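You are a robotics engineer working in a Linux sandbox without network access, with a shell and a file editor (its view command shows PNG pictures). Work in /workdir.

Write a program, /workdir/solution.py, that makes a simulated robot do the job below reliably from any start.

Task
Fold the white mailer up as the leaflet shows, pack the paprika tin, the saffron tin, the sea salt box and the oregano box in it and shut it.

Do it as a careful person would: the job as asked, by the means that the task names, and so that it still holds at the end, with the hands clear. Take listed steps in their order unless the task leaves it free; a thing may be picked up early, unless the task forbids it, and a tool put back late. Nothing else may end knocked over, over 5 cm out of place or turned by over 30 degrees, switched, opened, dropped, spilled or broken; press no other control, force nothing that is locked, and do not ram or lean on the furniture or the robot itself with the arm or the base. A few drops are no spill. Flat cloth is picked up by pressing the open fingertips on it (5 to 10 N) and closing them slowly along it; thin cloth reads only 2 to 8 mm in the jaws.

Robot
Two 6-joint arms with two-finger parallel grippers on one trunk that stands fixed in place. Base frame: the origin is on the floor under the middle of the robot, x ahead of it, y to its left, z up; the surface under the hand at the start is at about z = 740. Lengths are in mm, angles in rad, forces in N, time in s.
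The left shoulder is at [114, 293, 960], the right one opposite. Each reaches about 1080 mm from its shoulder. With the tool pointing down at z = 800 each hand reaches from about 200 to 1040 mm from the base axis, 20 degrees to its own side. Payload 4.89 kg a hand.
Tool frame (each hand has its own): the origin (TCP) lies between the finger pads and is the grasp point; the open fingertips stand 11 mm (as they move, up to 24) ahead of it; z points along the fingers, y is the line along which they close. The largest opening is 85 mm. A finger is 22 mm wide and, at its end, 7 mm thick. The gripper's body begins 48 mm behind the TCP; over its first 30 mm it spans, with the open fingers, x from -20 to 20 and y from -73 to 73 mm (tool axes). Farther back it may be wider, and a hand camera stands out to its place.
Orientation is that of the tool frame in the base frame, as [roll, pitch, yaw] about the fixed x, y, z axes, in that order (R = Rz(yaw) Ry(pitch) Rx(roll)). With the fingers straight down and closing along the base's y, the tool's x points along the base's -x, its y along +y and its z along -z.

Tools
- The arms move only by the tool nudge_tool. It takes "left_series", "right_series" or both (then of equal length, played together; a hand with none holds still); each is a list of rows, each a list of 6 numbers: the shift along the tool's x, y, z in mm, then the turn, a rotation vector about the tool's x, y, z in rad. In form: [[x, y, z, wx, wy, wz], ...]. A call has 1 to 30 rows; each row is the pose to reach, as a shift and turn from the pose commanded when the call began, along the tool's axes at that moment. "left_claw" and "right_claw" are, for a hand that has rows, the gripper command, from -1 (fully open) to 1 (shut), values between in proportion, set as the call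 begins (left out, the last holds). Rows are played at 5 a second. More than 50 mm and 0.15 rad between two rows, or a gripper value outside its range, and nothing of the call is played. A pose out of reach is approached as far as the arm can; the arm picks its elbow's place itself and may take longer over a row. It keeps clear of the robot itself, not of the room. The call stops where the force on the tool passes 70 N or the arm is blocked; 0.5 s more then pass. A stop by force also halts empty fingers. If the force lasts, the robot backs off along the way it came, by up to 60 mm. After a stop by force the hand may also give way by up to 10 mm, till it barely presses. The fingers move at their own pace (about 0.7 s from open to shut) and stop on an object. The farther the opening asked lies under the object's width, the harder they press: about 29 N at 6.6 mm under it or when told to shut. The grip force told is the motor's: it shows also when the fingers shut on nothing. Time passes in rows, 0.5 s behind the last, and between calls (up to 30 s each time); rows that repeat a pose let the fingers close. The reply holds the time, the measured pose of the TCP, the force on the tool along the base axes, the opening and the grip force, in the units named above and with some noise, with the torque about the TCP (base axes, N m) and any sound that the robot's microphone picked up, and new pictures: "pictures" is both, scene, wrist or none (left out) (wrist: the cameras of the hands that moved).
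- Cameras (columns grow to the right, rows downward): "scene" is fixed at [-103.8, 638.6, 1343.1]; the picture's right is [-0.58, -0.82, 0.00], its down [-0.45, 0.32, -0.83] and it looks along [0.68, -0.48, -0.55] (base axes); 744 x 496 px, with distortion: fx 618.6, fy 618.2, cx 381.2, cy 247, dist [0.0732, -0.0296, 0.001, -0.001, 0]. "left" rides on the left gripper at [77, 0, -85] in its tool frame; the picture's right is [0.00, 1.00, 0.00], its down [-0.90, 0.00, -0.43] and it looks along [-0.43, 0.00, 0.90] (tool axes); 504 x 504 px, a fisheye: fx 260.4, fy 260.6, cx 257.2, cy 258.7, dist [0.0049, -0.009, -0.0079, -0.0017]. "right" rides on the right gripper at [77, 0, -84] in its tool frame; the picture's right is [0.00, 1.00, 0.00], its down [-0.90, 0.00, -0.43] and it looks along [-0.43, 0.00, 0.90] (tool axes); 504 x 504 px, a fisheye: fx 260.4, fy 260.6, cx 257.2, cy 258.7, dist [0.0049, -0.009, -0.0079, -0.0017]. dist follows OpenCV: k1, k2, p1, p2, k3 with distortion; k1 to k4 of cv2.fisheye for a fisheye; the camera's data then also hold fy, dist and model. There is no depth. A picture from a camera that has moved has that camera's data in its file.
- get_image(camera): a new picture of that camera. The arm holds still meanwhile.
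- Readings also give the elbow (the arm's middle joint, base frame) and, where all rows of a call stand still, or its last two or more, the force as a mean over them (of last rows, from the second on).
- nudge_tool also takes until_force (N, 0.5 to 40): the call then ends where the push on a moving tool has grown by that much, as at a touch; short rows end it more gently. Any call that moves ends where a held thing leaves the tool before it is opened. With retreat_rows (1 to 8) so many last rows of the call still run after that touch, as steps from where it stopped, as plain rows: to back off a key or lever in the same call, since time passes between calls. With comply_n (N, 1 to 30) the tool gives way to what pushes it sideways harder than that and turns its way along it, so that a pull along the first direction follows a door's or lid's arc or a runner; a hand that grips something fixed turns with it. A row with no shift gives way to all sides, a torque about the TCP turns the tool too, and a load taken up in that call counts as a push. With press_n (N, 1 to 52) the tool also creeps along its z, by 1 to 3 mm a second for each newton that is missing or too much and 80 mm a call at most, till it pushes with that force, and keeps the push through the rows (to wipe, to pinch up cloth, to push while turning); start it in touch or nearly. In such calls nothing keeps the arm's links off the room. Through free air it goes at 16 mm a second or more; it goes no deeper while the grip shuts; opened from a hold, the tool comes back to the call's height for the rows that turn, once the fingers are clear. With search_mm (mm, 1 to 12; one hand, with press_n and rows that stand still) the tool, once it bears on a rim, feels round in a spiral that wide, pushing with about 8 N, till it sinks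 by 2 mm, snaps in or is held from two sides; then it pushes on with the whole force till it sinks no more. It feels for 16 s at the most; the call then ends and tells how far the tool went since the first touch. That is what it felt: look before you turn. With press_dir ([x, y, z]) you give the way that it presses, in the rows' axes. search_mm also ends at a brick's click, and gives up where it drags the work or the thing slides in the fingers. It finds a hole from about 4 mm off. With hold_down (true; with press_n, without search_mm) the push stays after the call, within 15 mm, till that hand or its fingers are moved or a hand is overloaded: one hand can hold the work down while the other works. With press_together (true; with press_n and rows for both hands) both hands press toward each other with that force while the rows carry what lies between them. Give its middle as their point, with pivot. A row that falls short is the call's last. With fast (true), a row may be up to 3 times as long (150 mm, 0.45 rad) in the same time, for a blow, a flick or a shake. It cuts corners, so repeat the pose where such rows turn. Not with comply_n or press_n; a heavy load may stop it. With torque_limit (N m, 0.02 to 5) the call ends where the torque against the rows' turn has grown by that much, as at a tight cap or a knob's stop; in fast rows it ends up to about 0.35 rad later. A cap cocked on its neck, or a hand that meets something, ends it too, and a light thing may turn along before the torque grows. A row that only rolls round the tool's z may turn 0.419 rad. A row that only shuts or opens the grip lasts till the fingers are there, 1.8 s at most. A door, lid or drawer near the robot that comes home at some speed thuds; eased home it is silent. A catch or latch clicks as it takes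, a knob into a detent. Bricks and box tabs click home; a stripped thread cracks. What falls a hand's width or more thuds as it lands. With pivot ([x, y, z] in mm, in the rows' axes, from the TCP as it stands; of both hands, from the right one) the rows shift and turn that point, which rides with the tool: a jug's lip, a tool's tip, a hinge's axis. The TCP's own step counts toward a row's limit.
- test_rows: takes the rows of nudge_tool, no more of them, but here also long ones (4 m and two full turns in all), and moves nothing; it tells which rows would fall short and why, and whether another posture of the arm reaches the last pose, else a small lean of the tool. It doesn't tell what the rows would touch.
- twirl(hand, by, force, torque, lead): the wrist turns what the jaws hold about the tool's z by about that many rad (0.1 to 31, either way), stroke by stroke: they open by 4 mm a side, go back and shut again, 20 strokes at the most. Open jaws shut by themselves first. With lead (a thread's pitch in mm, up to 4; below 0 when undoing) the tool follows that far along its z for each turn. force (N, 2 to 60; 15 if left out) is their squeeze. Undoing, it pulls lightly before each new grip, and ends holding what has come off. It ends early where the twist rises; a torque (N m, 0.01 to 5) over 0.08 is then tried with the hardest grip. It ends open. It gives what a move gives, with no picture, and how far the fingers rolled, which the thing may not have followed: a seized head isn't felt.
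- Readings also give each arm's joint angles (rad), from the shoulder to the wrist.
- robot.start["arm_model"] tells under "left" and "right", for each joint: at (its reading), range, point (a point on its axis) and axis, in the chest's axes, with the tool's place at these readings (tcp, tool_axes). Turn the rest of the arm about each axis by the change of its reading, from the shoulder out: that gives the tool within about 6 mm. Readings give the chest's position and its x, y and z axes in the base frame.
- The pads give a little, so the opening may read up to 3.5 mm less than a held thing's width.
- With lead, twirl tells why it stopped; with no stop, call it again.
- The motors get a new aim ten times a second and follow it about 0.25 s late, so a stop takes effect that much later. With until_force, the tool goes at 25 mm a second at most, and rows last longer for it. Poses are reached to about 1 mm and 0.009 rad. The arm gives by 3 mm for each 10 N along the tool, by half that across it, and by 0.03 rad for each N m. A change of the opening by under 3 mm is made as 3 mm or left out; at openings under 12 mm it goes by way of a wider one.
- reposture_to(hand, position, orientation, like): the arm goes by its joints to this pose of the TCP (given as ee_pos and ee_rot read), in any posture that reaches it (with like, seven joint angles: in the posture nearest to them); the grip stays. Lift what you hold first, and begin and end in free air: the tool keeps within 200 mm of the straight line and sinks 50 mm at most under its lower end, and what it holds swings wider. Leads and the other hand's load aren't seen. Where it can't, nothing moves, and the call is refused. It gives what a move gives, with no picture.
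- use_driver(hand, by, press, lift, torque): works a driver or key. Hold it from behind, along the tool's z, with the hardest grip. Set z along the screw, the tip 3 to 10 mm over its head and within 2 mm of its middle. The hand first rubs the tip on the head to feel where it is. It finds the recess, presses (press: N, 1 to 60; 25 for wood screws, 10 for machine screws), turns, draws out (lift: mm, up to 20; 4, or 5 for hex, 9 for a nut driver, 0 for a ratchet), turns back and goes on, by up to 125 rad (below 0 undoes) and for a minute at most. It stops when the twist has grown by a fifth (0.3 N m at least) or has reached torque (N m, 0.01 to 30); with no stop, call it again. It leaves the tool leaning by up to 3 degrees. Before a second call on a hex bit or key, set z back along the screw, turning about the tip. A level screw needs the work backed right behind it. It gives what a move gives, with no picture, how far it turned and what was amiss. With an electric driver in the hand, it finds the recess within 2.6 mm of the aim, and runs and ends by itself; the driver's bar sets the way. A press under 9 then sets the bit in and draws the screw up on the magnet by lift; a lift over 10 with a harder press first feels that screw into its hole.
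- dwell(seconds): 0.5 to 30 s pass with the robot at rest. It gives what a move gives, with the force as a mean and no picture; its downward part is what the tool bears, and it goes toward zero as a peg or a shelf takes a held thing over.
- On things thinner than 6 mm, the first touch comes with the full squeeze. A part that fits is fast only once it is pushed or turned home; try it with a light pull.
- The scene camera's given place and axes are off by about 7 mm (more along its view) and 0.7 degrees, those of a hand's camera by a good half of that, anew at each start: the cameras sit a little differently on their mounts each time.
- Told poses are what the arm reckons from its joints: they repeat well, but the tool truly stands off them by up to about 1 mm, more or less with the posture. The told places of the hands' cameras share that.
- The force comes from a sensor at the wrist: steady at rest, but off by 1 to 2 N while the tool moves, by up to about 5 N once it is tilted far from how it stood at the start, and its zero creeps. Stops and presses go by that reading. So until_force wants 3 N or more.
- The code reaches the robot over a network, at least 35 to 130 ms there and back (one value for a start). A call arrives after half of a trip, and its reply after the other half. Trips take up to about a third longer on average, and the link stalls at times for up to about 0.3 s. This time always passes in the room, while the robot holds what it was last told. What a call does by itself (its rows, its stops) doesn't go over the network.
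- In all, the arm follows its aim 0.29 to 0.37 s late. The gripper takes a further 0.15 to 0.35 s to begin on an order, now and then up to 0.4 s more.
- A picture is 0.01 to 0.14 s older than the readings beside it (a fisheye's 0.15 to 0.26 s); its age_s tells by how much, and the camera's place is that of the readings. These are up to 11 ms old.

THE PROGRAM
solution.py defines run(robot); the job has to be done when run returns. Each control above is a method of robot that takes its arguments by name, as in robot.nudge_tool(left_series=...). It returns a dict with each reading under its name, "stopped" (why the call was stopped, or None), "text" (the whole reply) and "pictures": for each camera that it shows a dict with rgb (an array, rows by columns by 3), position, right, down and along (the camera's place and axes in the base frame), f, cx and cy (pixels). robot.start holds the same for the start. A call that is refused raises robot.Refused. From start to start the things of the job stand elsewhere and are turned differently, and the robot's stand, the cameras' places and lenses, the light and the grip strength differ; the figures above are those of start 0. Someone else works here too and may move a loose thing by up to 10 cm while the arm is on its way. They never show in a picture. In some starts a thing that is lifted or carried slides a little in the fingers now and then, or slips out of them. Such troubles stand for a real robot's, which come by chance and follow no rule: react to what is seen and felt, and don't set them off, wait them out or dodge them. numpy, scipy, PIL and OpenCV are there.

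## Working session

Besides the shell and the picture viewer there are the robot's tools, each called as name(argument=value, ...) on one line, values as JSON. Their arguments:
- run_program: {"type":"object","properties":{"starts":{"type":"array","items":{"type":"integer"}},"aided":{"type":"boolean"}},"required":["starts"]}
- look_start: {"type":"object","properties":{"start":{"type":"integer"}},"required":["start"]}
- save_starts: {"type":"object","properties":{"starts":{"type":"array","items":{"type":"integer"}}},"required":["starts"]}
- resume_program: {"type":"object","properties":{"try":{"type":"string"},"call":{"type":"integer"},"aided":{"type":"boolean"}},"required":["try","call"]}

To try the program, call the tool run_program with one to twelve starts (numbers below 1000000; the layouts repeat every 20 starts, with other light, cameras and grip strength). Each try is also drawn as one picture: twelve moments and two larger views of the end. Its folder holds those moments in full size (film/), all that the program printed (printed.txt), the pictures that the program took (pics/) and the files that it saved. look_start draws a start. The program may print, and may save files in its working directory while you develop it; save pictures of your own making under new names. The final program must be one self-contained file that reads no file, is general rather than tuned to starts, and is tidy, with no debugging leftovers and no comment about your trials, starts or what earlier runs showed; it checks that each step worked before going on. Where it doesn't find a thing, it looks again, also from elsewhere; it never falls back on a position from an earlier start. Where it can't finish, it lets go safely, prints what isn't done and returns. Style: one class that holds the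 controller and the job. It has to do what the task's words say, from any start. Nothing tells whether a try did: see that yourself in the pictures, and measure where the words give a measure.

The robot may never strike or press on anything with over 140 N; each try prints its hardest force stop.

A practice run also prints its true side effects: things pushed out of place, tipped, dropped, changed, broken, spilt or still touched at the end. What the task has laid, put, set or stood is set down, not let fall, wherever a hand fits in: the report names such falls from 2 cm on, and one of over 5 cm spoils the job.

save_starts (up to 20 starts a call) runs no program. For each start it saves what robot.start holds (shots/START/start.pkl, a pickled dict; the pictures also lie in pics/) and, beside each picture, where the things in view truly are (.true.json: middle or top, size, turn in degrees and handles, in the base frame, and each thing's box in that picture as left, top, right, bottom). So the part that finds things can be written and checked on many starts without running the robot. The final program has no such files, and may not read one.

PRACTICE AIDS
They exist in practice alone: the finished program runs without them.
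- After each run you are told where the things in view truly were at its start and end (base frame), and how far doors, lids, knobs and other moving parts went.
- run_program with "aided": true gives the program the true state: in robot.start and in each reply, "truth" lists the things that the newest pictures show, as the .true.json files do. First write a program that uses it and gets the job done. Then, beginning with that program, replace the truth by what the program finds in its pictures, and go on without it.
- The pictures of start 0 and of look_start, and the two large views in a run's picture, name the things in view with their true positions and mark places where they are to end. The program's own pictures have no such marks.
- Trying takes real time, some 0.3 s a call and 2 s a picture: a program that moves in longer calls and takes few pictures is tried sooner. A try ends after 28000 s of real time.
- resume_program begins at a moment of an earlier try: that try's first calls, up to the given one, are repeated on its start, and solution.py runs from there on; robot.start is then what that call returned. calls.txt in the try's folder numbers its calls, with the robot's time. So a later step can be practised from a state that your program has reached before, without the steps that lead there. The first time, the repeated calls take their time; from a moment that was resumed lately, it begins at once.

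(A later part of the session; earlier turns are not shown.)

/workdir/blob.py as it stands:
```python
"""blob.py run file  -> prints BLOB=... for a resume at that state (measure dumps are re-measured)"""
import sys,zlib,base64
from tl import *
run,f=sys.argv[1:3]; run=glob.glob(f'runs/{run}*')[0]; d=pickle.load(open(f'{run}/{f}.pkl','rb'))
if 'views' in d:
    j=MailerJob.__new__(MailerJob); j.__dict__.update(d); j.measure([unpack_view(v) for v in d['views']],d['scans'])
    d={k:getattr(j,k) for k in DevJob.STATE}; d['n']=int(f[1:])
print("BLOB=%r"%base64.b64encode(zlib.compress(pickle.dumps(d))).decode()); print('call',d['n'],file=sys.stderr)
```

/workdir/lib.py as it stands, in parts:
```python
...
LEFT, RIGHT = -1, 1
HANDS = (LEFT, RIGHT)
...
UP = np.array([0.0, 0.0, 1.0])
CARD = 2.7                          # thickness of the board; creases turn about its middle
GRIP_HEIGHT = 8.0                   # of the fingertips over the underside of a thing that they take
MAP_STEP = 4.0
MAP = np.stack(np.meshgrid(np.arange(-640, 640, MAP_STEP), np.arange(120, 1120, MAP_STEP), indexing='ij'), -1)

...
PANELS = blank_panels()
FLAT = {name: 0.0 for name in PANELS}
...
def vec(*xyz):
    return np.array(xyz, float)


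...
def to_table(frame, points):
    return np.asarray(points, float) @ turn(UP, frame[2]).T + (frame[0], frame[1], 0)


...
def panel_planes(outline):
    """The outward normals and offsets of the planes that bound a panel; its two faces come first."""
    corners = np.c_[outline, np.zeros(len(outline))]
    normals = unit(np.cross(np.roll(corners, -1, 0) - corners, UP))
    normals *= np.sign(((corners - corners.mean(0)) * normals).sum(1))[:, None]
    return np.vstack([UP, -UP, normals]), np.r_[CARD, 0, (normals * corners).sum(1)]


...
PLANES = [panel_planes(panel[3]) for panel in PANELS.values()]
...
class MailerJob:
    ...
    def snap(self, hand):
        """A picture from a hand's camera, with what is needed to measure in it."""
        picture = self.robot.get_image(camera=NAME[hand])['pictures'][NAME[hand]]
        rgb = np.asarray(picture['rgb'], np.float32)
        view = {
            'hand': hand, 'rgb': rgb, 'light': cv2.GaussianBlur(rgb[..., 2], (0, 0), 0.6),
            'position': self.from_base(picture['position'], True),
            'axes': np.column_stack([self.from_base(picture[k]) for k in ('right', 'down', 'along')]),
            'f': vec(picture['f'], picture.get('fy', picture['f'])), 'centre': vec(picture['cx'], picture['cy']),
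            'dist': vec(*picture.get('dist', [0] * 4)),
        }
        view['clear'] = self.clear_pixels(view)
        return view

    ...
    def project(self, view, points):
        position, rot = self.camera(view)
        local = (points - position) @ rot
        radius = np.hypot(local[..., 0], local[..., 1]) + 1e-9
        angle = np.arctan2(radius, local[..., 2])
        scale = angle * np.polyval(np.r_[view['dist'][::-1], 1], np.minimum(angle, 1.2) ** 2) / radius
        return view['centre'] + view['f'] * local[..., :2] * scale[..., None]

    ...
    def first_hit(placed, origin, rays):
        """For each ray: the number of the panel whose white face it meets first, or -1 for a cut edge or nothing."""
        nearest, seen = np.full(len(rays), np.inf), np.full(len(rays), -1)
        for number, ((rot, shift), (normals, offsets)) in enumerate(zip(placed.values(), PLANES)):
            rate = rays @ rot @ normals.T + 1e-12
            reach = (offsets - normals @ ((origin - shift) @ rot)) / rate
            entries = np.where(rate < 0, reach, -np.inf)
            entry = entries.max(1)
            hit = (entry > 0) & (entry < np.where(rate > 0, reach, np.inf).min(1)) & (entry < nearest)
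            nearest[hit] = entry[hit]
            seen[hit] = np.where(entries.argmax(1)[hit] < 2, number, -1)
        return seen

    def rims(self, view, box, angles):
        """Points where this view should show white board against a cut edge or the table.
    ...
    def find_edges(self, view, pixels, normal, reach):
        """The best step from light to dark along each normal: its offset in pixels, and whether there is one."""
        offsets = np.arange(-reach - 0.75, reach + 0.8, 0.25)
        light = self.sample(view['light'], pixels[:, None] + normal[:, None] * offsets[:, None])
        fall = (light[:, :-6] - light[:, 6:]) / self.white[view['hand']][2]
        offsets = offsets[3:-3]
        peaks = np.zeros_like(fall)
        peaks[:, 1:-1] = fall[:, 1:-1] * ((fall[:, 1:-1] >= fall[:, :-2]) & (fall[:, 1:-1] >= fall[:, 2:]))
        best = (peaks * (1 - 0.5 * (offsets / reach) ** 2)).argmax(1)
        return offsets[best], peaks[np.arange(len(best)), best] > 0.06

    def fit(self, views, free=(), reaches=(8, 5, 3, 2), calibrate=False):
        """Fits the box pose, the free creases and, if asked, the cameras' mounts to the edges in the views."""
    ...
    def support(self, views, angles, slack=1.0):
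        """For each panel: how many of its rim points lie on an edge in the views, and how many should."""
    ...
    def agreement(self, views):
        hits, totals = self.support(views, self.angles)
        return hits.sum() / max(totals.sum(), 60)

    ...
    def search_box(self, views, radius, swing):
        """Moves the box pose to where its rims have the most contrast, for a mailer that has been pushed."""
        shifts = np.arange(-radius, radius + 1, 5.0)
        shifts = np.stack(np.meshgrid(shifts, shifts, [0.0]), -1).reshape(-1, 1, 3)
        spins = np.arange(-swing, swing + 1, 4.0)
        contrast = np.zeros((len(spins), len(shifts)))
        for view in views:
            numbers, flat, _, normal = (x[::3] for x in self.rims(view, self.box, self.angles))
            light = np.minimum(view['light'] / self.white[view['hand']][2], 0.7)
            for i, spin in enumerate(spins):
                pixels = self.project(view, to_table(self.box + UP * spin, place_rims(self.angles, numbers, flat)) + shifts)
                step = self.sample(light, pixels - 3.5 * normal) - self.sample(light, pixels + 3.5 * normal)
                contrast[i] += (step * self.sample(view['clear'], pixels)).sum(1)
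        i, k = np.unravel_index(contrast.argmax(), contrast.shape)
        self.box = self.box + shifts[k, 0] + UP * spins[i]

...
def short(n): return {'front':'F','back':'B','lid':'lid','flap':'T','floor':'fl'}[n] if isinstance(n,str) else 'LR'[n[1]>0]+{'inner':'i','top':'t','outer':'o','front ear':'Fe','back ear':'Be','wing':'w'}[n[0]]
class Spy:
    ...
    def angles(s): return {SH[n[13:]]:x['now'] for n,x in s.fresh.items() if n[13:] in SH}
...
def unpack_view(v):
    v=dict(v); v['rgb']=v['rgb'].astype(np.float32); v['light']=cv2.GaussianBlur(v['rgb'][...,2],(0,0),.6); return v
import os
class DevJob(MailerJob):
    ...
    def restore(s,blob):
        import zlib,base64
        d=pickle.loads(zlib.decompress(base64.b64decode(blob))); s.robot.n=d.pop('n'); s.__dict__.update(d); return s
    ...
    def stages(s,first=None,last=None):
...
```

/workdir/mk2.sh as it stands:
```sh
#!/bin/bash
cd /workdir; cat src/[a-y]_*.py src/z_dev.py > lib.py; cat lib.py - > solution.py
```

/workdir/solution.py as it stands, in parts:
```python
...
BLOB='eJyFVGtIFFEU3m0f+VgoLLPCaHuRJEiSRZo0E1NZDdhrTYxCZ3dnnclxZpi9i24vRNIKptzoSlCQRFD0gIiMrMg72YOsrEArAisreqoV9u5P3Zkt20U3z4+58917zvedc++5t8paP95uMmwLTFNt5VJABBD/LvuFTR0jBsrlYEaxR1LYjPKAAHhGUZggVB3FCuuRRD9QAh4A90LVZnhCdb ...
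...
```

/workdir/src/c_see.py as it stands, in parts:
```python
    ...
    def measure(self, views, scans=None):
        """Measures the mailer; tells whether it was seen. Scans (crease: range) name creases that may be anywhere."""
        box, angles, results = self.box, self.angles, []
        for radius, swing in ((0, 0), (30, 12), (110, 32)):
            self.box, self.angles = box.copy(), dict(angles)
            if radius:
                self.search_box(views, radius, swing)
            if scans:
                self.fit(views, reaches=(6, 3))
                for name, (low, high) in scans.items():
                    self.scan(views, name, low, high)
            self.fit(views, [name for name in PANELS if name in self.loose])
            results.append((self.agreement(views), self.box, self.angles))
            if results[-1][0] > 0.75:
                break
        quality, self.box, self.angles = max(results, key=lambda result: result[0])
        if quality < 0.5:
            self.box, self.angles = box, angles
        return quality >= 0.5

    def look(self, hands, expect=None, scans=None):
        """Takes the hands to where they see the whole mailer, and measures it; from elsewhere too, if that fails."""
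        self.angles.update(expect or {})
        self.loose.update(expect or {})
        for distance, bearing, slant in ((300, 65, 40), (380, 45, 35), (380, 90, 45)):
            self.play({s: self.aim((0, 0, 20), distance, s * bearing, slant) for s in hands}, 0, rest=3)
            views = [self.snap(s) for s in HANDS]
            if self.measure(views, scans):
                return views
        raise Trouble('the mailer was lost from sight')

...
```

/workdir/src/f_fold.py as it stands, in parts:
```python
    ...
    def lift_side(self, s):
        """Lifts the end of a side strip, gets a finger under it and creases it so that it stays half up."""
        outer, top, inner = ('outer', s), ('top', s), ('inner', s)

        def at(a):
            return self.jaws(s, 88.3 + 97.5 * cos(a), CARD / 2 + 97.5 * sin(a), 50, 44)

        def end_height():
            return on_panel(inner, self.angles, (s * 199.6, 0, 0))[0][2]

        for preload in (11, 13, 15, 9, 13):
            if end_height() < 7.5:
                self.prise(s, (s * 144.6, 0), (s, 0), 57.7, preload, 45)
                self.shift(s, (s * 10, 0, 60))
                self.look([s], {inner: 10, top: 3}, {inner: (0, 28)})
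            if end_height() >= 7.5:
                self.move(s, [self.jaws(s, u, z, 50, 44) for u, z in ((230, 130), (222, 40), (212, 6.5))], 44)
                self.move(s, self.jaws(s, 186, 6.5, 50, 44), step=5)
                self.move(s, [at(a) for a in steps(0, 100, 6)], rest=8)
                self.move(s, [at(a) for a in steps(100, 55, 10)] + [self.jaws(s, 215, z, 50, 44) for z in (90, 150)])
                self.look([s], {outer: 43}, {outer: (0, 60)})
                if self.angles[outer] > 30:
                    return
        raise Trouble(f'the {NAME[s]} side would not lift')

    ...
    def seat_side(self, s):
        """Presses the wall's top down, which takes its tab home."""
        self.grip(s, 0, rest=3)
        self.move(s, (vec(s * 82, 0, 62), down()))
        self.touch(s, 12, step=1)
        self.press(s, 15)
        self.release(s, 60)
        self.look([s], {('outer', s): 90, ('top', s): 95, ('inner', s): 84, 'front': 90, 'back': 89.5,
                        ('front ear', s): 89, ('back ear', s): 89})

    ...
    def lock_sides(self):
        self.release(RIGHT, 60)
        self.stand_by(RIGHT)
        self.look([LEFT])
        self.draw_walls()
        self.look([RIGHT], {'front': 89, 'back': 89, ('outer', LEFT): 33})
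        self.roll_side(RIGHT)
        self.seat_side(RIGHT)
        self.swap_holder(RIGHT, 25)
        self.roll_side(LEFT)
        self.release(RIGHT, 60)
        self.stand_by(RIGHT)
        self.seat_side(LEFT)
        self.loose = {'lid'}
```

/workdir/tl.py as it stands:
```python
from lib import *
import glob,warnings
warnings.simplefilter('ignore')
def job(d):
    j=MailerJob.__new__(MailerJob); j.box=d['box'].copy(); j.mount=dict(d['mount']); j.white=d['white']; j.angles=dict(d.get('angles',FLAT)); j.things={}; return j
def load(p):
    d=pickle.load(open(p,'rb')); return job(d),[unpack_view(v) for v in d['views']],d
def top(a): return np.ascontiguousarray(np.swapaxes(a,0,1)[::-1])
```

View /workdir/runs/047_start0/film.png

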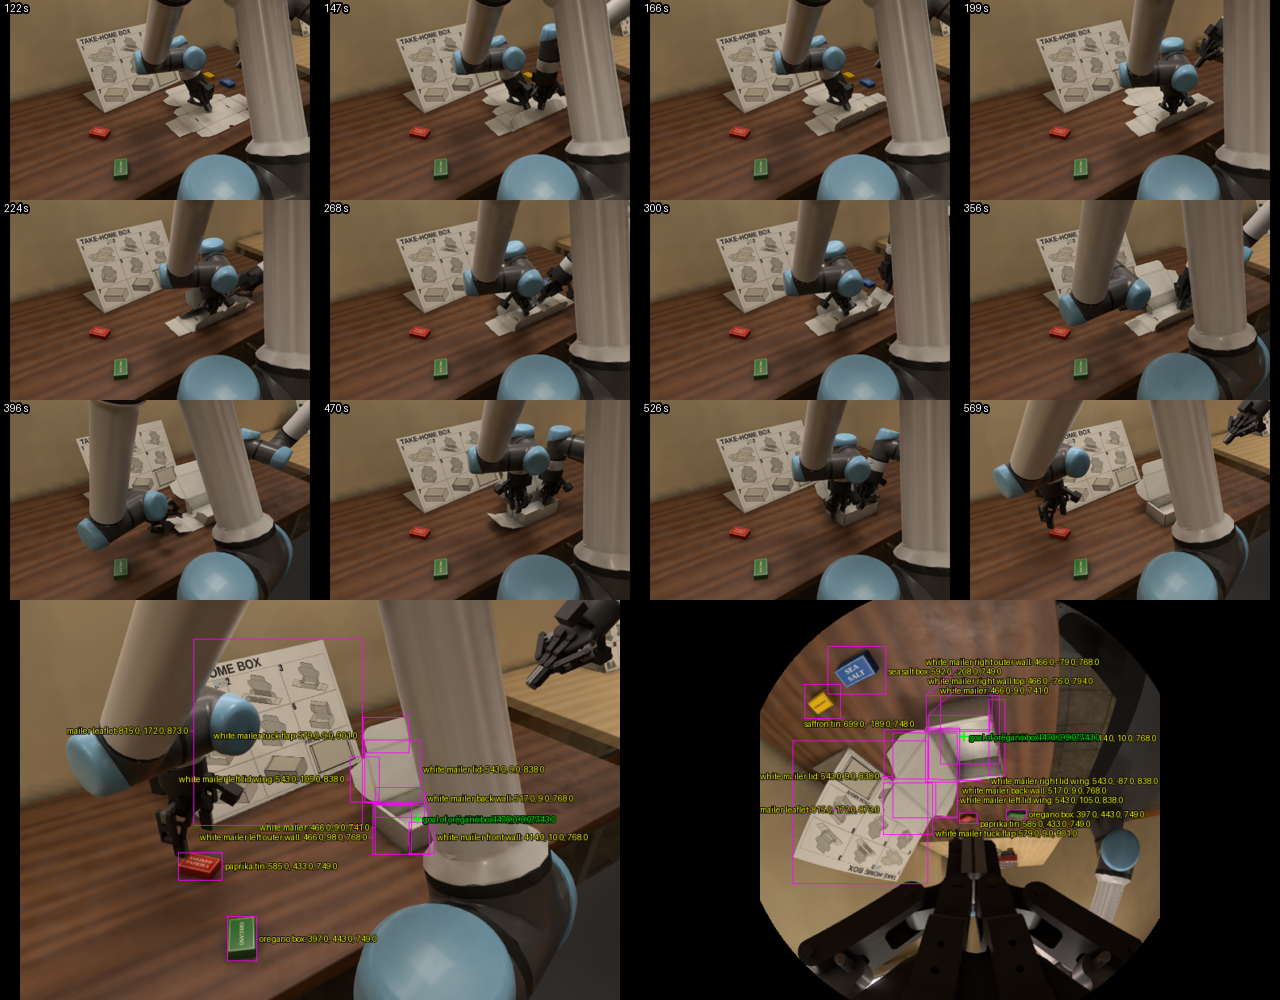

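```bash
cd /workdir; cat > t6.py <<'EOF'
"""t6.py out run m... : overlays at the true angles"""
import sys
from tl import *
def overlay(j,v,sc=3,half=105):
    n,flat,px,nor=j.rims(v,j.box,j.angles); off,found=j.find_edges(v,px,nor,2)
    c=j.project(v,to_table(j.box,vec(0,20,45))); x0,y0=np.clip((c-half).astype(int),0,504-2*half)
    im=np.clip(v['rgb'][y0:y0+2*half,x0:x0+2*half,::-1]*1.15,0,255).astype(np.uint8); im=cv2.resize(im,None,fx=sc,fy=sc,interpolation=cv2.INTER_CUBIC)
    for p,o,f in zip(px,off,found):
        q=((p-(x0,y0)+.5)*sc).astype(int); cv2.circle(im,tuple(map(int,q)),1,(0,200,0) if f and abs(o)<=1 else (0,0,255),-1)
    return im
if __name__=='__main__':
    out,run=sys.argv[1:3]; run=glob.glob(f'runs/{run}*')[0]; rows=[]
    for m in sys.argv[3:]:
        j,V,d=load(f'{run}/m{m}.pkl'); j.angles.update(d['A']); j.box=d['tb']
        print(m,round(j.agreement(V),2),[round(j.agreement([v]),2) for v in V]); rows.append(np.hstack([overlay(j,v) for v in V]))
    cv2.imwrite(out,np.vstack(rows))
EOF
python3 t6.py v/o.png 047 195 252; for m in 101 114 127 152 182 218 226; do python3 t6.py v/o2.png 047 $m; done
```

```text
195 0.28 [np.float64(0.29), np.float64(0.28)]
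252 0.36 [np.float64(0.3), np.float64(0.45)]
101 0.63 [np.float64(0.26), np.float64(0.88)]
114 0.41 [np.float64(0.11), np.float64(0.66)]
127 0.56 [np.float64(0.23), np.float64(0.62)]
152 0.44 [np.float64(0.5), np.float64(0.35)]
182 0.65 [np.float64(0.69), np.float64(0.61)]
218 0.35 [np.float64(0.32), np.float64(0.36)]
226 0.4 [np.float64(0.46), np.float64(0.26)]
```

View /workdir/v/o.png

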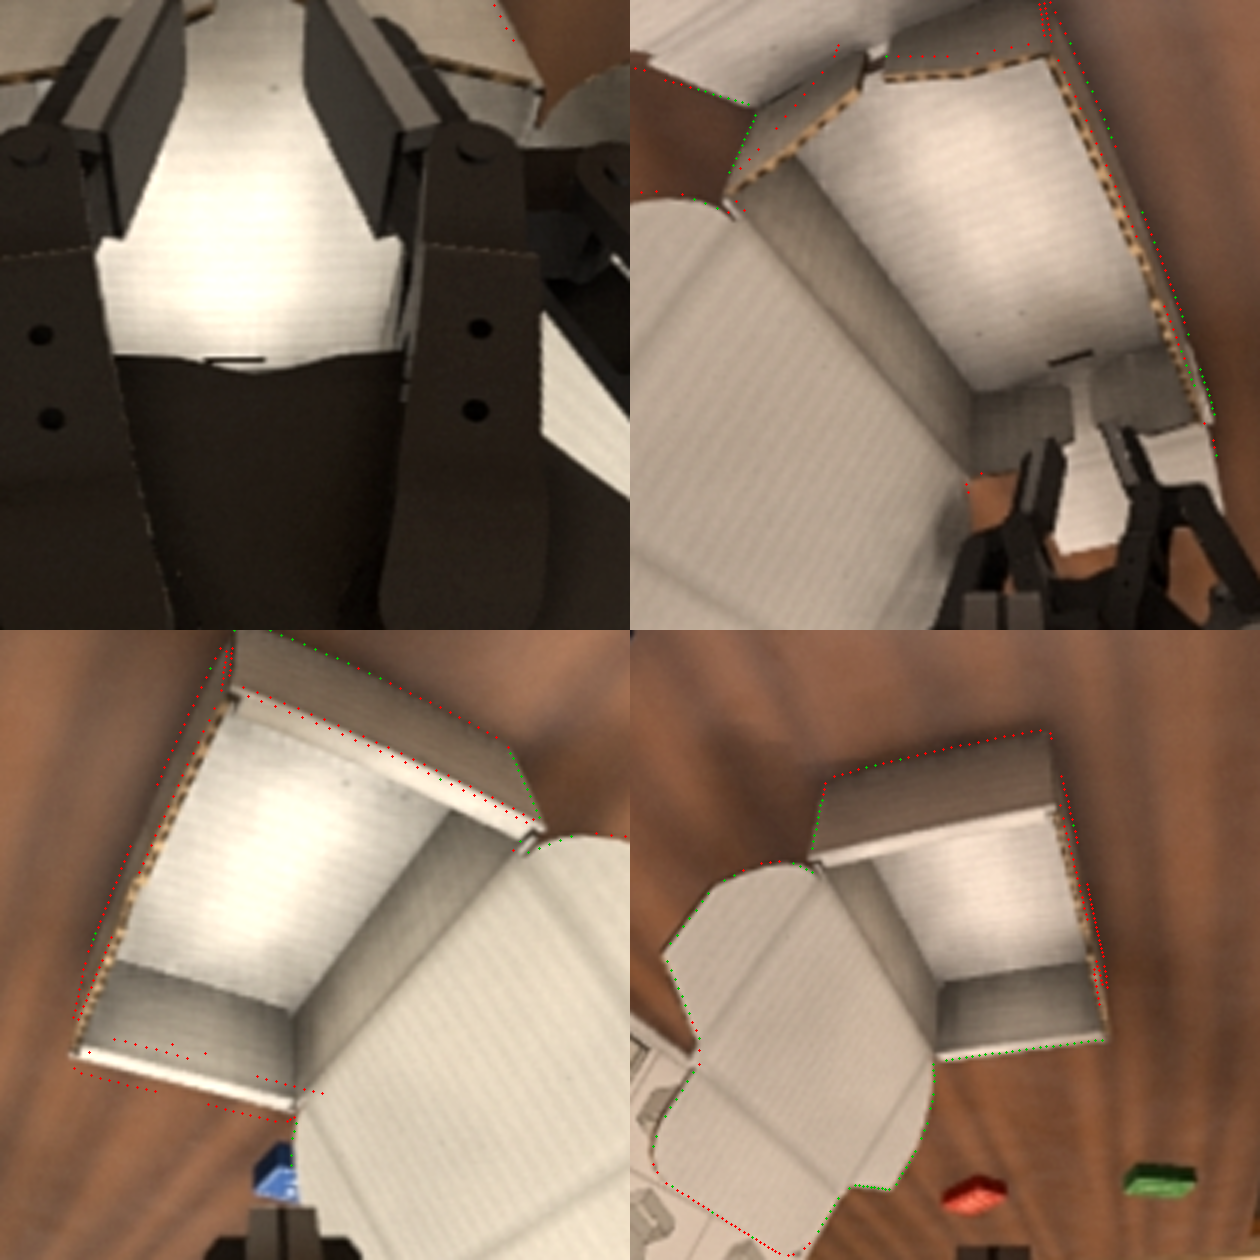

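```bash
cd /workdir; cat > t7.py <<'EOF'
import sys
from tl import *
run=glob.glob('runs/047*')[0]
ms=sorted(glob.glob(run+'/m*.pkl')); T=dict(FLAT); D=[]
for m in ms:
    j,V,d=load(m); n=int(m[-7:-4])
    if n>=195: T.update({'front':89.4,'back':89.3})
    for s,k in ((1,218),(-1,252)):
        if n>=k: T.update({('outer',s):89.5,('top',s):94.5,('inner',s):84.6,('front ear',s):89.4,('back ear',s):89.4})
    T.update(d['A']); D.append((n,j,V,d,dict(T)))
def feat(name,rgb,w):
    r,g,b=np.moveaxis(cv2.GaussianBlur(rgb/w.astype(np.float32),(0,0),.6),-1,0)
    if name=='b': return b
    if name=='b-.4r': return (b-.4*r)/.6
    if name=='b-.6r': return (b-.6*r)/.4*.8
    if name=='g-.6r': return (g+b)/2/.4-.6*r/.4
    if name=='ratio': return 1.6*b/(r+.25)
    if name=='ratio2': return 1.9*(b+g)/2/(r+.35)
for name in ('b','b-.4r','b-.6r','g-.6r','ratio','ratio2'):
    o=name+': '; E=[]
    for n,j,V,d,T in D:
        for v in V: v['light']=feat(name,v['rgb'],j.white[v['hand']])*j.white[v['hand']][2]
        j.angles=dict(T); j.box=d['tb'].copy(); j.fit(V,['lid'],reaches=(3,2)); e=j.box-d['tb']; E.append(e)
        o+=f' {j.agreement(V):.2f}'
    E=np.array(E); print(o,' mean',E.mean(0).round(2),'sd',E.std(0).round(2))
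EOF
python3 t7.py
```

```text
b:  0.94 0.94 0.79 0.69 0.75 0.70 0.63 0.75 0.70 0.63 0.57 0.88 0.51 0.63 0.59 0.49  mean [-0.26  1.12 -0.09] sd [0.26 0.17 0.14]
b-.4r:  0.94 0.94 0.83 0.73 0.80 0.74 0.67 0.78 0.74 0.67 0.59 0.89 0.51 0.63 0.68 0.54  mean [-0.27  1.1  -0.09] sd [0.23 0.16 0.14]
b-.6r:  0.94 0.94 0.85 0.75 0.82 0.76 0.67 0.83 0.76 0.70 0.64 0.90 0.51 0.60 0.67 0.51  mean [-0.26  1.07 -0.09] sd [0.21 0.17 0.13]
g-.6r:  0.94 0.94 0.84 0.74 0.81 0.75 0.67 0.81 0.75 0.69 0.62 0.89 0.52 0.65 0.71 0.58  mean [-0.27  1.1  -0.09] sd [0.23 0.16 0.13]
ratio:  0.92 0.94 0.84 0.70 0.71 0.64 0.56 0.79 0.74 0.71 0.64 0.83 0.60 0.67 0.74 0.58  mean [-0.19  1.06 -0.07] sd [0.25 0.16 0.12]
ratio2:  0.92 0.94 0.81 0.67 0.71 0.64 0.58 0.76 0.72 0.68 0.60 0.82 0.59 0.68 0.72 0.60  mean [-0.2   1.08 -0.07] sd [0.24 0.15 0.12]
```

```bash
cd /workdir; python3 - <<'EOF'
exec(open('t7.py').read().split("for name in ('b'")[0])
from t6 import overlay
rows=[]
for n,j,V,d,T in D:
    if n not in (114,177,218): continue
    for v in V: v['light']=feat('g-.6r',v['rgb'],j.white[v['hand']])*j.white[v['hand']][2]
    j.angles=dict(T); j.box=d['tb'].copy(); j.fit(V,['lid'],reaches=(3,2))
    rows.append(np.vstack([overlay(j,v,1,250) for v in V]))
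cv2.imwrite('v/o.png',np.hstack(rows))
EOF
```

```text
(no output)
```

View /workdir/v/o.png

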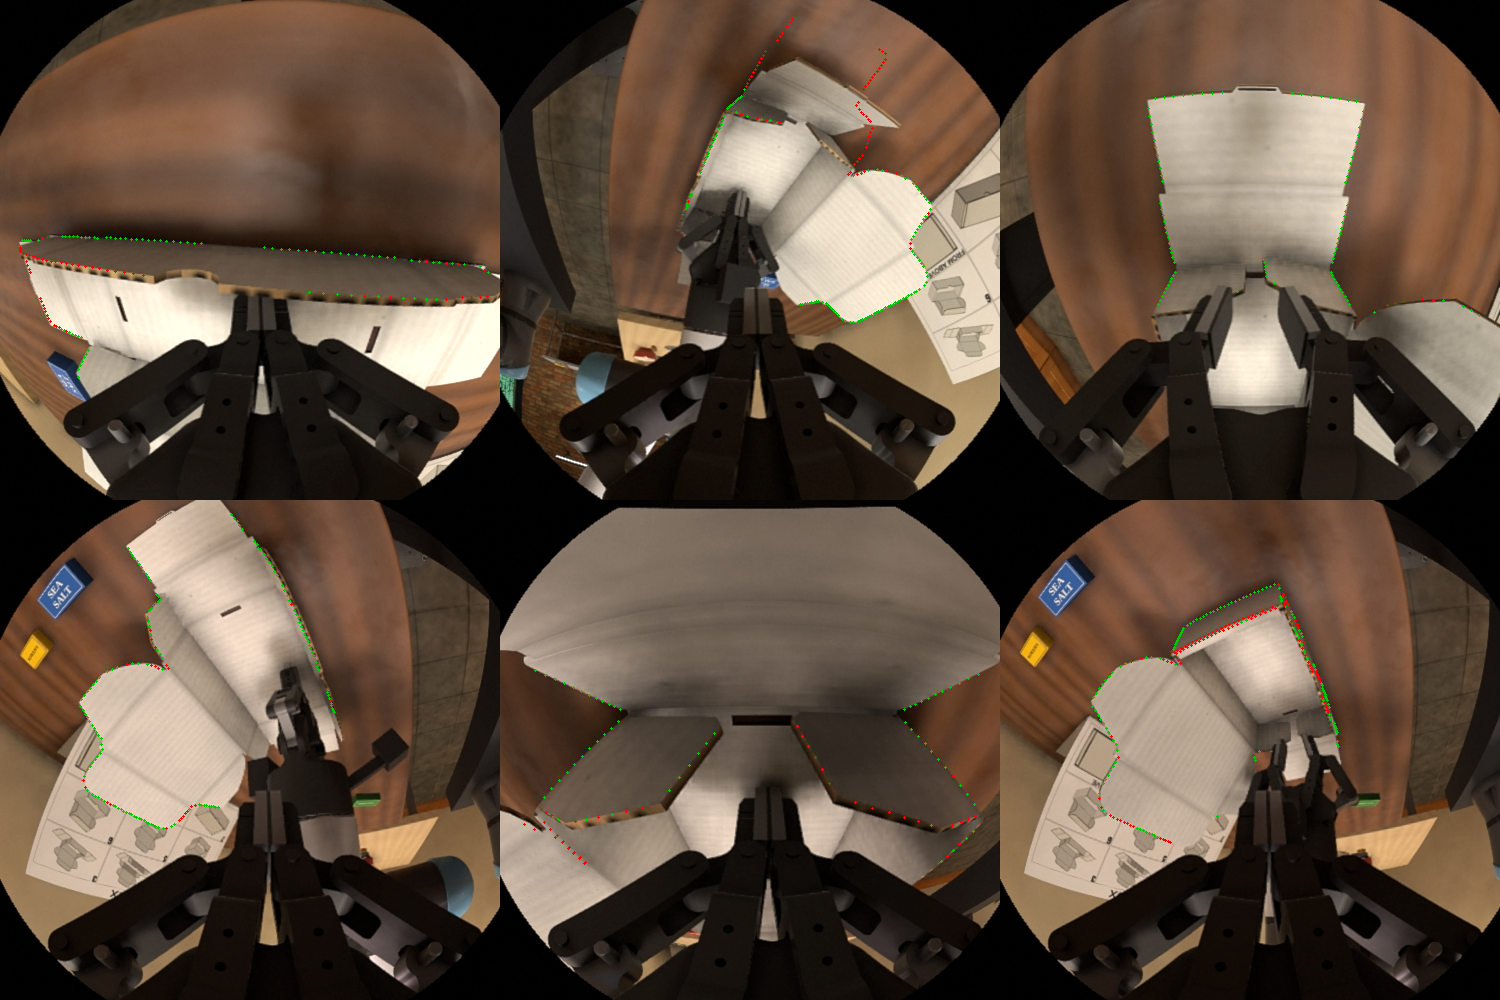

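```bash
cd /workdir; python3 - <<'EOF'
def sub(p,a,b,n=1):
    s=open(p).read(); assert a in s,(p,a); open(p,'w').write(s.replace(a,b) if n==0 else s.replace(a,b,n))
A='src/a_head.py'; C='src/c_see.py'; F='src/f_fold.py'; Z='src/z_dev.py'
sub(A,"MAP_STEP = 4.0\n","PALE = np.array([-0.5, 0.5, 0.5], np.float32)   # a mix of r, g, b that sets white board, also in shade, off from wood\nMAP_STEP = 4.0\n")
sub(A,'''    """The outward normals and offsets of the planes that bound a panel; its two faces come first."""''','''    """The planes that bound a panel: their outward normals, their offsets, and which are white (faces and creases)."""''')
sub(A,'''    return np.vstack([UP, -UP, normals]), np.r_[CARD, 0, (normals * corners).sum(1)]''','''    beyond = (corners + np.roll(corners, -1, 0) + normals)[:, :2] / 2
    creases = [any(cv2.pointPolygonTest(np.float32(other[3]), tuple(point), False) > 0 for other in PANELS.values())
               for point in beyond]
    return np.vstack([UP, -UP, normals]), np.r_[CARD, 0, (normals * corners).sum(1)], np.r_[True, True, creases]''')
sub(C,"(normals, offsets)) in enumerate","(normals, offsets, white)) in enumerate")
sub(C,"np.where(entries.argmax(1)[hit] < 2, number, -1)","np.where(white[entries.argmax(1)[hit]], number, -1)")
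sub(C,"cv2.GaussianBlur(rgb[..., 2], (0, 0), 0.6)","cv2.GaussianBlur(rgb @ PALE, (0, 0), 0.6)")
sub(C,"/ self.white[view['hand']][2]\n","/ (self.white[view['hand']] @ PALE)\n")
sub(C,"np.minimum(view['light'] / self.white[view['hand']][2], 0.7)","np.minimum(view['light'] / (self.white[view['hand']] @ PALE), 0.55)")
sub(Z,"cv2.GaussianBlur(v['rgb'][...,2],(0,0),.6)","cv2.GaussianBlur(v['rgb']@PALE,(0,0),.6)")
EOF
echo | ./mk2.sh; python3 - <<'EOF'
from lib import *
for n,p in zip(PANELS,PLANES): print(n,p[2][2:].astype(int),end='; ')
EOF
sed -i "s/    T.update(d\['A'\]); D/    if n==177: T.update({('outer',-1):45,('inner',-1):17})\n    if n==195: T.update({('outer',-1):14})\n    T.update(d['A']); D/" t7.py
python3 - <<'EOF'
exec(open('/workdir/t7.py').read().split("def feat")[0])
for n,j,V,d,T in D:
    j.angles=dict(T); j.box=d['tb'].copy(); j.fit(V,['lid'],reaches=(3,2)); print(n,round(j.agreement(V),2),[(round(j.agreement([v]),2),int(j.support([v],j.angles)[1].sum())) for v in V],(j.box-d['tb']).round(1),{short(k):round(x) for k,x in d['A'].items() if abs(x)>1})
EOF
```

```text
floor [1 1 1 1]; front [1 0 1 1]; back [1 1 1 1]; lid [1 1 1 1]; flap [0 0 0 0 0 0 0 1]; ('outer', -1) [0 1 0 1]; ('top', -1) [0 1 0 1]; ('inner', -1) [0 0 0 1]; ('back ear', -1) [0 0 0 0 0 1]; ('front ear', -1) [0 0 0 0 0 1]; ('wing', -1) [0 0 0 0 0 1]; ('outer', 1) [0 1 0 1]; ('top', 1) [0 1 0 1]; ('inner', 1) [0 0 0 1]; ('back ear', 1) [0 0 0 0 0 1]; ('front ear', 1) [0 0 0 0 0 1]; ('wing', 1) [0 0 0 0 0 1]; 84 0.94 [(np.float64(0.85), 102), (np.float64(0.99), 183)] [-0.4  0.9 -0. ] {'F': 78}
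94 0.94 [(np.float64(0.86), 117), (np.float64(0.99), 192)] [-0.4  1.2 -0. ] {'F': 78, 'RBe': 66}
101 0.82 [(np.float64(0.58), 135), (np.float64(0.99), 199)] [-0.8  1.1 -0.2] {'F': 78, 'RBe': 66}
114 0.73 [(np.float64(0.58), 136), (np.float64(0.86), 163)] [-0.5  1.3 -0.1] {'F': 78, 'B': 73, 'lid': -30, 'RBe': 8}
127 0.82 [(np.float64(0.53), 37), (np.float64(0.81), 181)] [-0.1  1.2 -0. ] {'F': 75, 'B': 69, 'lid': -30, 'RFe': 79}
137 0.76 [(np.float64(0.52), 37), (np.float64(0.74), 182)] [-0.   1.1 -0.1] {'F': 75, 'B': 69, 'lid': -30, 'RFe': 79}
144 0.67 [(np.float64(0.53), 37), (np.float64(0.64), 181)] [0.1 1.1 0.1] {'F': 74, 'B': 69, 'lid': -30, 'RFe': 79}
152 0.85 [(np.float64(0.93), 167), (np.float64(0.69), 85)] [-0.5  1.  -0.2] {'RFe': 79, 'RBe': 78, 'Ro': 43, 'F': 74, 'B': 69, 'Rt': 1, 'Ri': 15, 'lid': -30}
161 0.79 [(np.float64(0.86), 176), (np.float64(0.65), 85)] [-0.4  0.9 -0.3] {'RFe': 79, 'RBe': 78, 'Ro': 43, 'F': 75, 'B': 71, 'Rt': 1, 'Ri': 15, 'lid': -30, 'LFe': 81}
170 0.72 [(np.float64(0.78), 174), (np.float64(0.6), 85)] [-0.4  1.2 -0.2] {'RFe': 79, 'RBe': 78, 'Ro': 43, 'F': 75, 'B': 71, 'Rt': 1, 'Ri': 15, 'lid': -29, 'LFe': 81}
177 0.75 [(np.float64(0.79), 178), (np.float64(0.66), 85)] [-0.5  1.  -0.2] {'RFe': 79, 'RBe': 78, 'Ro': 43, 'F': 74, 'B': 70, 'Rt': 1, 'Ri': 15, 'lid': -29, 'LFe': 81}
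182 0.89 [(np.float64(0.91), 255), (np.float64(0.88), 264)] [-0.2  1.4  0. ] {'Li': 15, 'LFe': 81, 'Lt': 1, 'LBe': 78, 'Lo': 44, 'F': 74, 'lid': -29, 'B': 70}
195 0.54 [(np.float64(0.85), 93), (np.float64(0.42), 234)] [ 0.   0.9 -0.2] {'LBe': 75, 'LFe': 81, 'Lo': 13, 'Lt': 1, 'Li': 14, 'B': 90, 'F': 90, 'lid': -29}
218 0.78 [(np.float64(0.94), 100), (np.float64(0.68), 176)] [-0.2  1.1  0.1] {'LBe': 75, 'LFe': 82, 'Lo': 16, 'Lt': 1, 'Li': 14, 'B': 89, 'F': 89, 'lid': -29}
226 0.83 [(np.float64(0.82), 209), (np.float64(0.8), 56)] [-0.2  0.9 -0.3] {'Ri': 85, 'Ro': 90, 'Rt': 94, 'RFe': 89, 'RBe': 89, 'F': 89, 'B': 89, 'lid': -29, 'LFe': 81}
252 0.64 [(np.float64(0.65), 204), (np.float64(0.63), 229)] [-0.   1.4  0.1] {'Lt': 95, 'lid': -29, 'LFe': 89, 'Li': 85, 'Lo': 90, 'LBe': 89, 'F': 89, 'B': 89}
```

```bash
cd /workdir; python3 - <<'EOF'
def sub(p,a,b,n=1):
    s=open(p).read(); assert a in s,(p,a); open(p,'w').write(s.replace(a,b) if n==0 else s.replace(a,b,n))
C='src/c_see.py'; F='src/f_fold.py'; G='src/g_shut.py'
sub(C,"        self.loose.update(expect or {})\n","        self.loose.update(scans or {})\n")
sub(C,"if results[-1][0] > 0.75:","if results[-1][0] > 0.62:")
sub(C,"""        if quality < 0.5:
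            self.box, self.angles = box, angles
        return quality >= 0.5""","""        if quality < 0.45:
            self.box, self.angles = box, angles
        return quality >= 0.45""")
sub(F,"self.look([s], {outer: 43}, {outer: (0, 60)})\n                if self.angles[outer] > 30:\n","self.look([s], {outer: 43, top: 1, inner: 15}, {outer: (0, 60)})\n                if self.angles[outer] > 30:\n                    self.loose.discard(inner)\n")
sub(F,"self.look([RIGHT], {'front': 89, 'back': 89, ('outer', LEFT): 33})","self.look([RIGHT], {'front': 89, 'back': 89}, {('outer', s): (8, 50) for s in HANDS})")
sub(F,"""        self.look([s], {('outer', s): 90, ('top', s): 95, ('inner', s): 84, 'front': 90, 'back': 89.5,
                        ('front ear', s): 89, ('back ear', s): 89})""","""        locked = {('outer', s): 89.5, ('top', s): 94.5, ('inner', s): 84.6, ('front ear', s): 89.4, ('back ear', s): 89.4,
                  'front': 89.4, 'back': 89.4}
        self.loose -= set(locked)
        self.look([s], locked)""")
sub(F,"        self.loose = {'lid'}\n","")
sub('blob.py','print("BLOB','''if d['on_table'] is None:
    r=pickle.load(open(glob.glob(f'runs/{sys.argv[3]}*/state_room.pkl')[0] if len(sys.argv)>3 else f'{run}/state_room.pkl','rb')); d.update(on_table=r['on_table'],to_leaflet=r['to_leaflet'])
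for k in ('on_table','to_leaflet'): d[k]=d[k].round().astype(np.float32)
print("BLOB''')
EOF
echo | ./mk2.sh; python3 blob.py 047 state_lock 041 > v/blob
(cat v/blob; cat <<'EOF'
def run(robot):
    j=DevJob(robot).restore(BLOB)
    j.loose={'lid'}
    for s in HANDS: j.angles.update({('outer', s): 89.5, ('top', s): 94.5, ('inner', s): 84.6, ('front ear', s): 89.4, ('back ear', s): 89.4,'front': 89.4, 'back': 89.4})
    j.look(HANDS)
    j.stages('pack')
EOF
) | ./mk2.sh
```

```text
call 252
```

resume_program(try="047_start0", call=252, aided=true)

```text
start 0: the program ran to its end; ended at 639 s after 44 calls; force stops 0; side effects: none; picture: runs/048_start0/film.png
truly, at the start (base frame, mm): white mailer middle [468.0, 108.0, 741.0], turned -96.0 degrees; paprika tin middle [585.0, 433.0, 749.0], turned -142.0 degrees; white mailer inside top [472.0, 107.0, 743.0], turned -96.0 degrees; saffron tin middle [560.0, -94.0, 748.0], turned -84.0 degrees; sea salt box middle [543.0, -170.0, 749.0], turned 179.0 degrees; oregano box middle [397.0, 443.0, 749.0], turned 154.0 degrees; white mailer left inner wall middle [488.0, 281.0, 741.0], turned to -0.0 degrees (shut 90.0, open 0.0); white mailer left wall top middle [484.0, 252.0, 741.0], turned to -0.0 degrees (shut 90.0, open 0.0); white mailer right back ear middle [532.0, -7.0, 741.0], turned to 0.0 degrees (shut 90.0, open 0.0); white mailer right lid wing middle [612.0, -5.0, 741.0], turned to 0.0 degrees (shut 90.0, open 0.0); white mailer left outer wall middle [481.0, 222.0, 741.0], turned to -0.0 degrees (shut 90.0, open 0.0); white mailer left front ear middle [404.0, 223.0, 741.0], turned to -0.0 degrees (shut 90.0, open 0.0); white mailer right outer wall middle [455.0,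 -6.0, 741.0], turned to -0.0 degrees (shut 90.0, open 0.0); white mailer right wall top middle [452.0, -36.0, 741.0], turned to -0.0 degrees (shut 90.0, open 0.0); white mailer right inner wall middle [449.0, -65.0, 741.0], turned to -0.0 degrees (shut 90.0, open 0.0); white mailer back wall middle [546.0, 99.0, 741.0], turned to -0.0 degrees (shut 90.0, open 0.0)
truly, at the end (base frame, mm): white mailer middle [312.0, 135.0, 741.0], turned -115.0 degrees; paprika tin middle [323.0, 158.0, 752.0], turned 156.0 degrees; white mailer inside top [316.0, 133.0, 743.0], turned -115.0 degrees; saffron tin middle [468.0, -20.0, 748.0], turned 0.0 degrees; sea salt box middle [592.0, -208.0, 749.0], turned 179.0 degrees; oregano box middle [397.0, 443.0, 749.0], turned 154.0 degrees; white mailer tuck flap middle [410.0, 88.0, 903.0], turned to -0.4 degrees (shut 90.0, open 0.0); white mailer left lid wing middle [421.0, 189.0, 839.0], turned to 0.0 degrees (shut 90.0, open 0.0); white mailer lid middle [379.0, 103.0, 839.0], turned to -28.3 degrees (shut 90.0, open 0.0); white mailer left wall top middle [349.0, 212.0, 794.0], turned to 94.6 degrees (shut 90.0, open 0.0); white mailer left outer wall middle [350.0, 215.0, 768.0], turned to 89.5 degrees (shut 90.0, open 0.0); white mailer left inner wall middle [347.0, 208.0, 768.0], turned to 84.6 degrees (shut 90.0, open 0.0); white mailer right lid wing middle [338.0, 16.0, 840.0], turned to 1.3 degrees (shut 90.0, open 0.0); white mailer left front ear middle [322.0, 224.0, 767.0], turned to 89.4 degrees (shut 90.0, open 0.0); white mailer back wall middle [358.0, 113.0, 768.0], turned to 90.4 degrees (shut 90.0, open 0.0); white mailer front wall middle [265.0, 157.0, 768.0], turned to 89.4 degrees (shut 90.0, open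 0.0)
truly, parts that move: white mailer left inner wall turns from 90 (shut) to 0 (open) degrees: -0 at the start, -0 to 99.7 on the way, 84.6 at the end; white mailer left wall top turns from 90 (shut) to 0 (open) degrees: -0 at the start, -0 to 99.5 on the way, 94.6 at the end; white mailer right back ear turns from 90 (shut) to 0 (open) degrees: 0 at the start, -11.4 to 144.3 on the way, 89.4 at the end; white mailer right lid wing turns from 90 (shut) to 0 (open) degrees: 0 at the start, 0 to 1.3 on the way, 1.3 at the end; white mailer left outer wall turns from 90 (shut) to 0 (open) degrees: -0 at the start, -0.1 to 90.5 on the way, 89.5 at the end; white mailer left front ear turns from 90 (shut) to 0 (open) degrees: -0 at the start, -0 to 148.2 on the way, 89.4 at the end; white mailer right outer wall turns from 90 (shut) to 0 (open) degrees: -0 at the start, -0.1 to 90.5 on the way, 89.5 at the end; white mailer right wall top turns from 90 (shut) to 0 (open) degrees: -0 at the start, -0 to 98.7 on the way, 94.3 at the end
255  q=0.66 box=-10,467,-0 lid=-29
262 pack pick paprika tin True [-433.  586.   38.] 40.0
271 pack q=0.62 box=-10,467,-0 ERR[-0.3  1.6  0.1]
278 pack pick saffron tin True [188. 698.   0.] 36.0
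287 pack q=0.02 box=-10,467,-0 ERR[125.1 155.   25.1]
290 pack q=0.02 box=-10,467,-0 ERR[125.  155.   25.1]
293 pack q=0.01 box=-10,467,-0 ERR[125.  155.   25.1]
FAILED 293 the mailer was lost from sight
{'T': 0, 'Lw': 0, 'lid': -28, 'Lt': 95, 'LBe': 89, 'Lo': 90, 'Li': 85, 'Rw': 1, 'LFe': 89, 'B': 90, 'F': 89}
```

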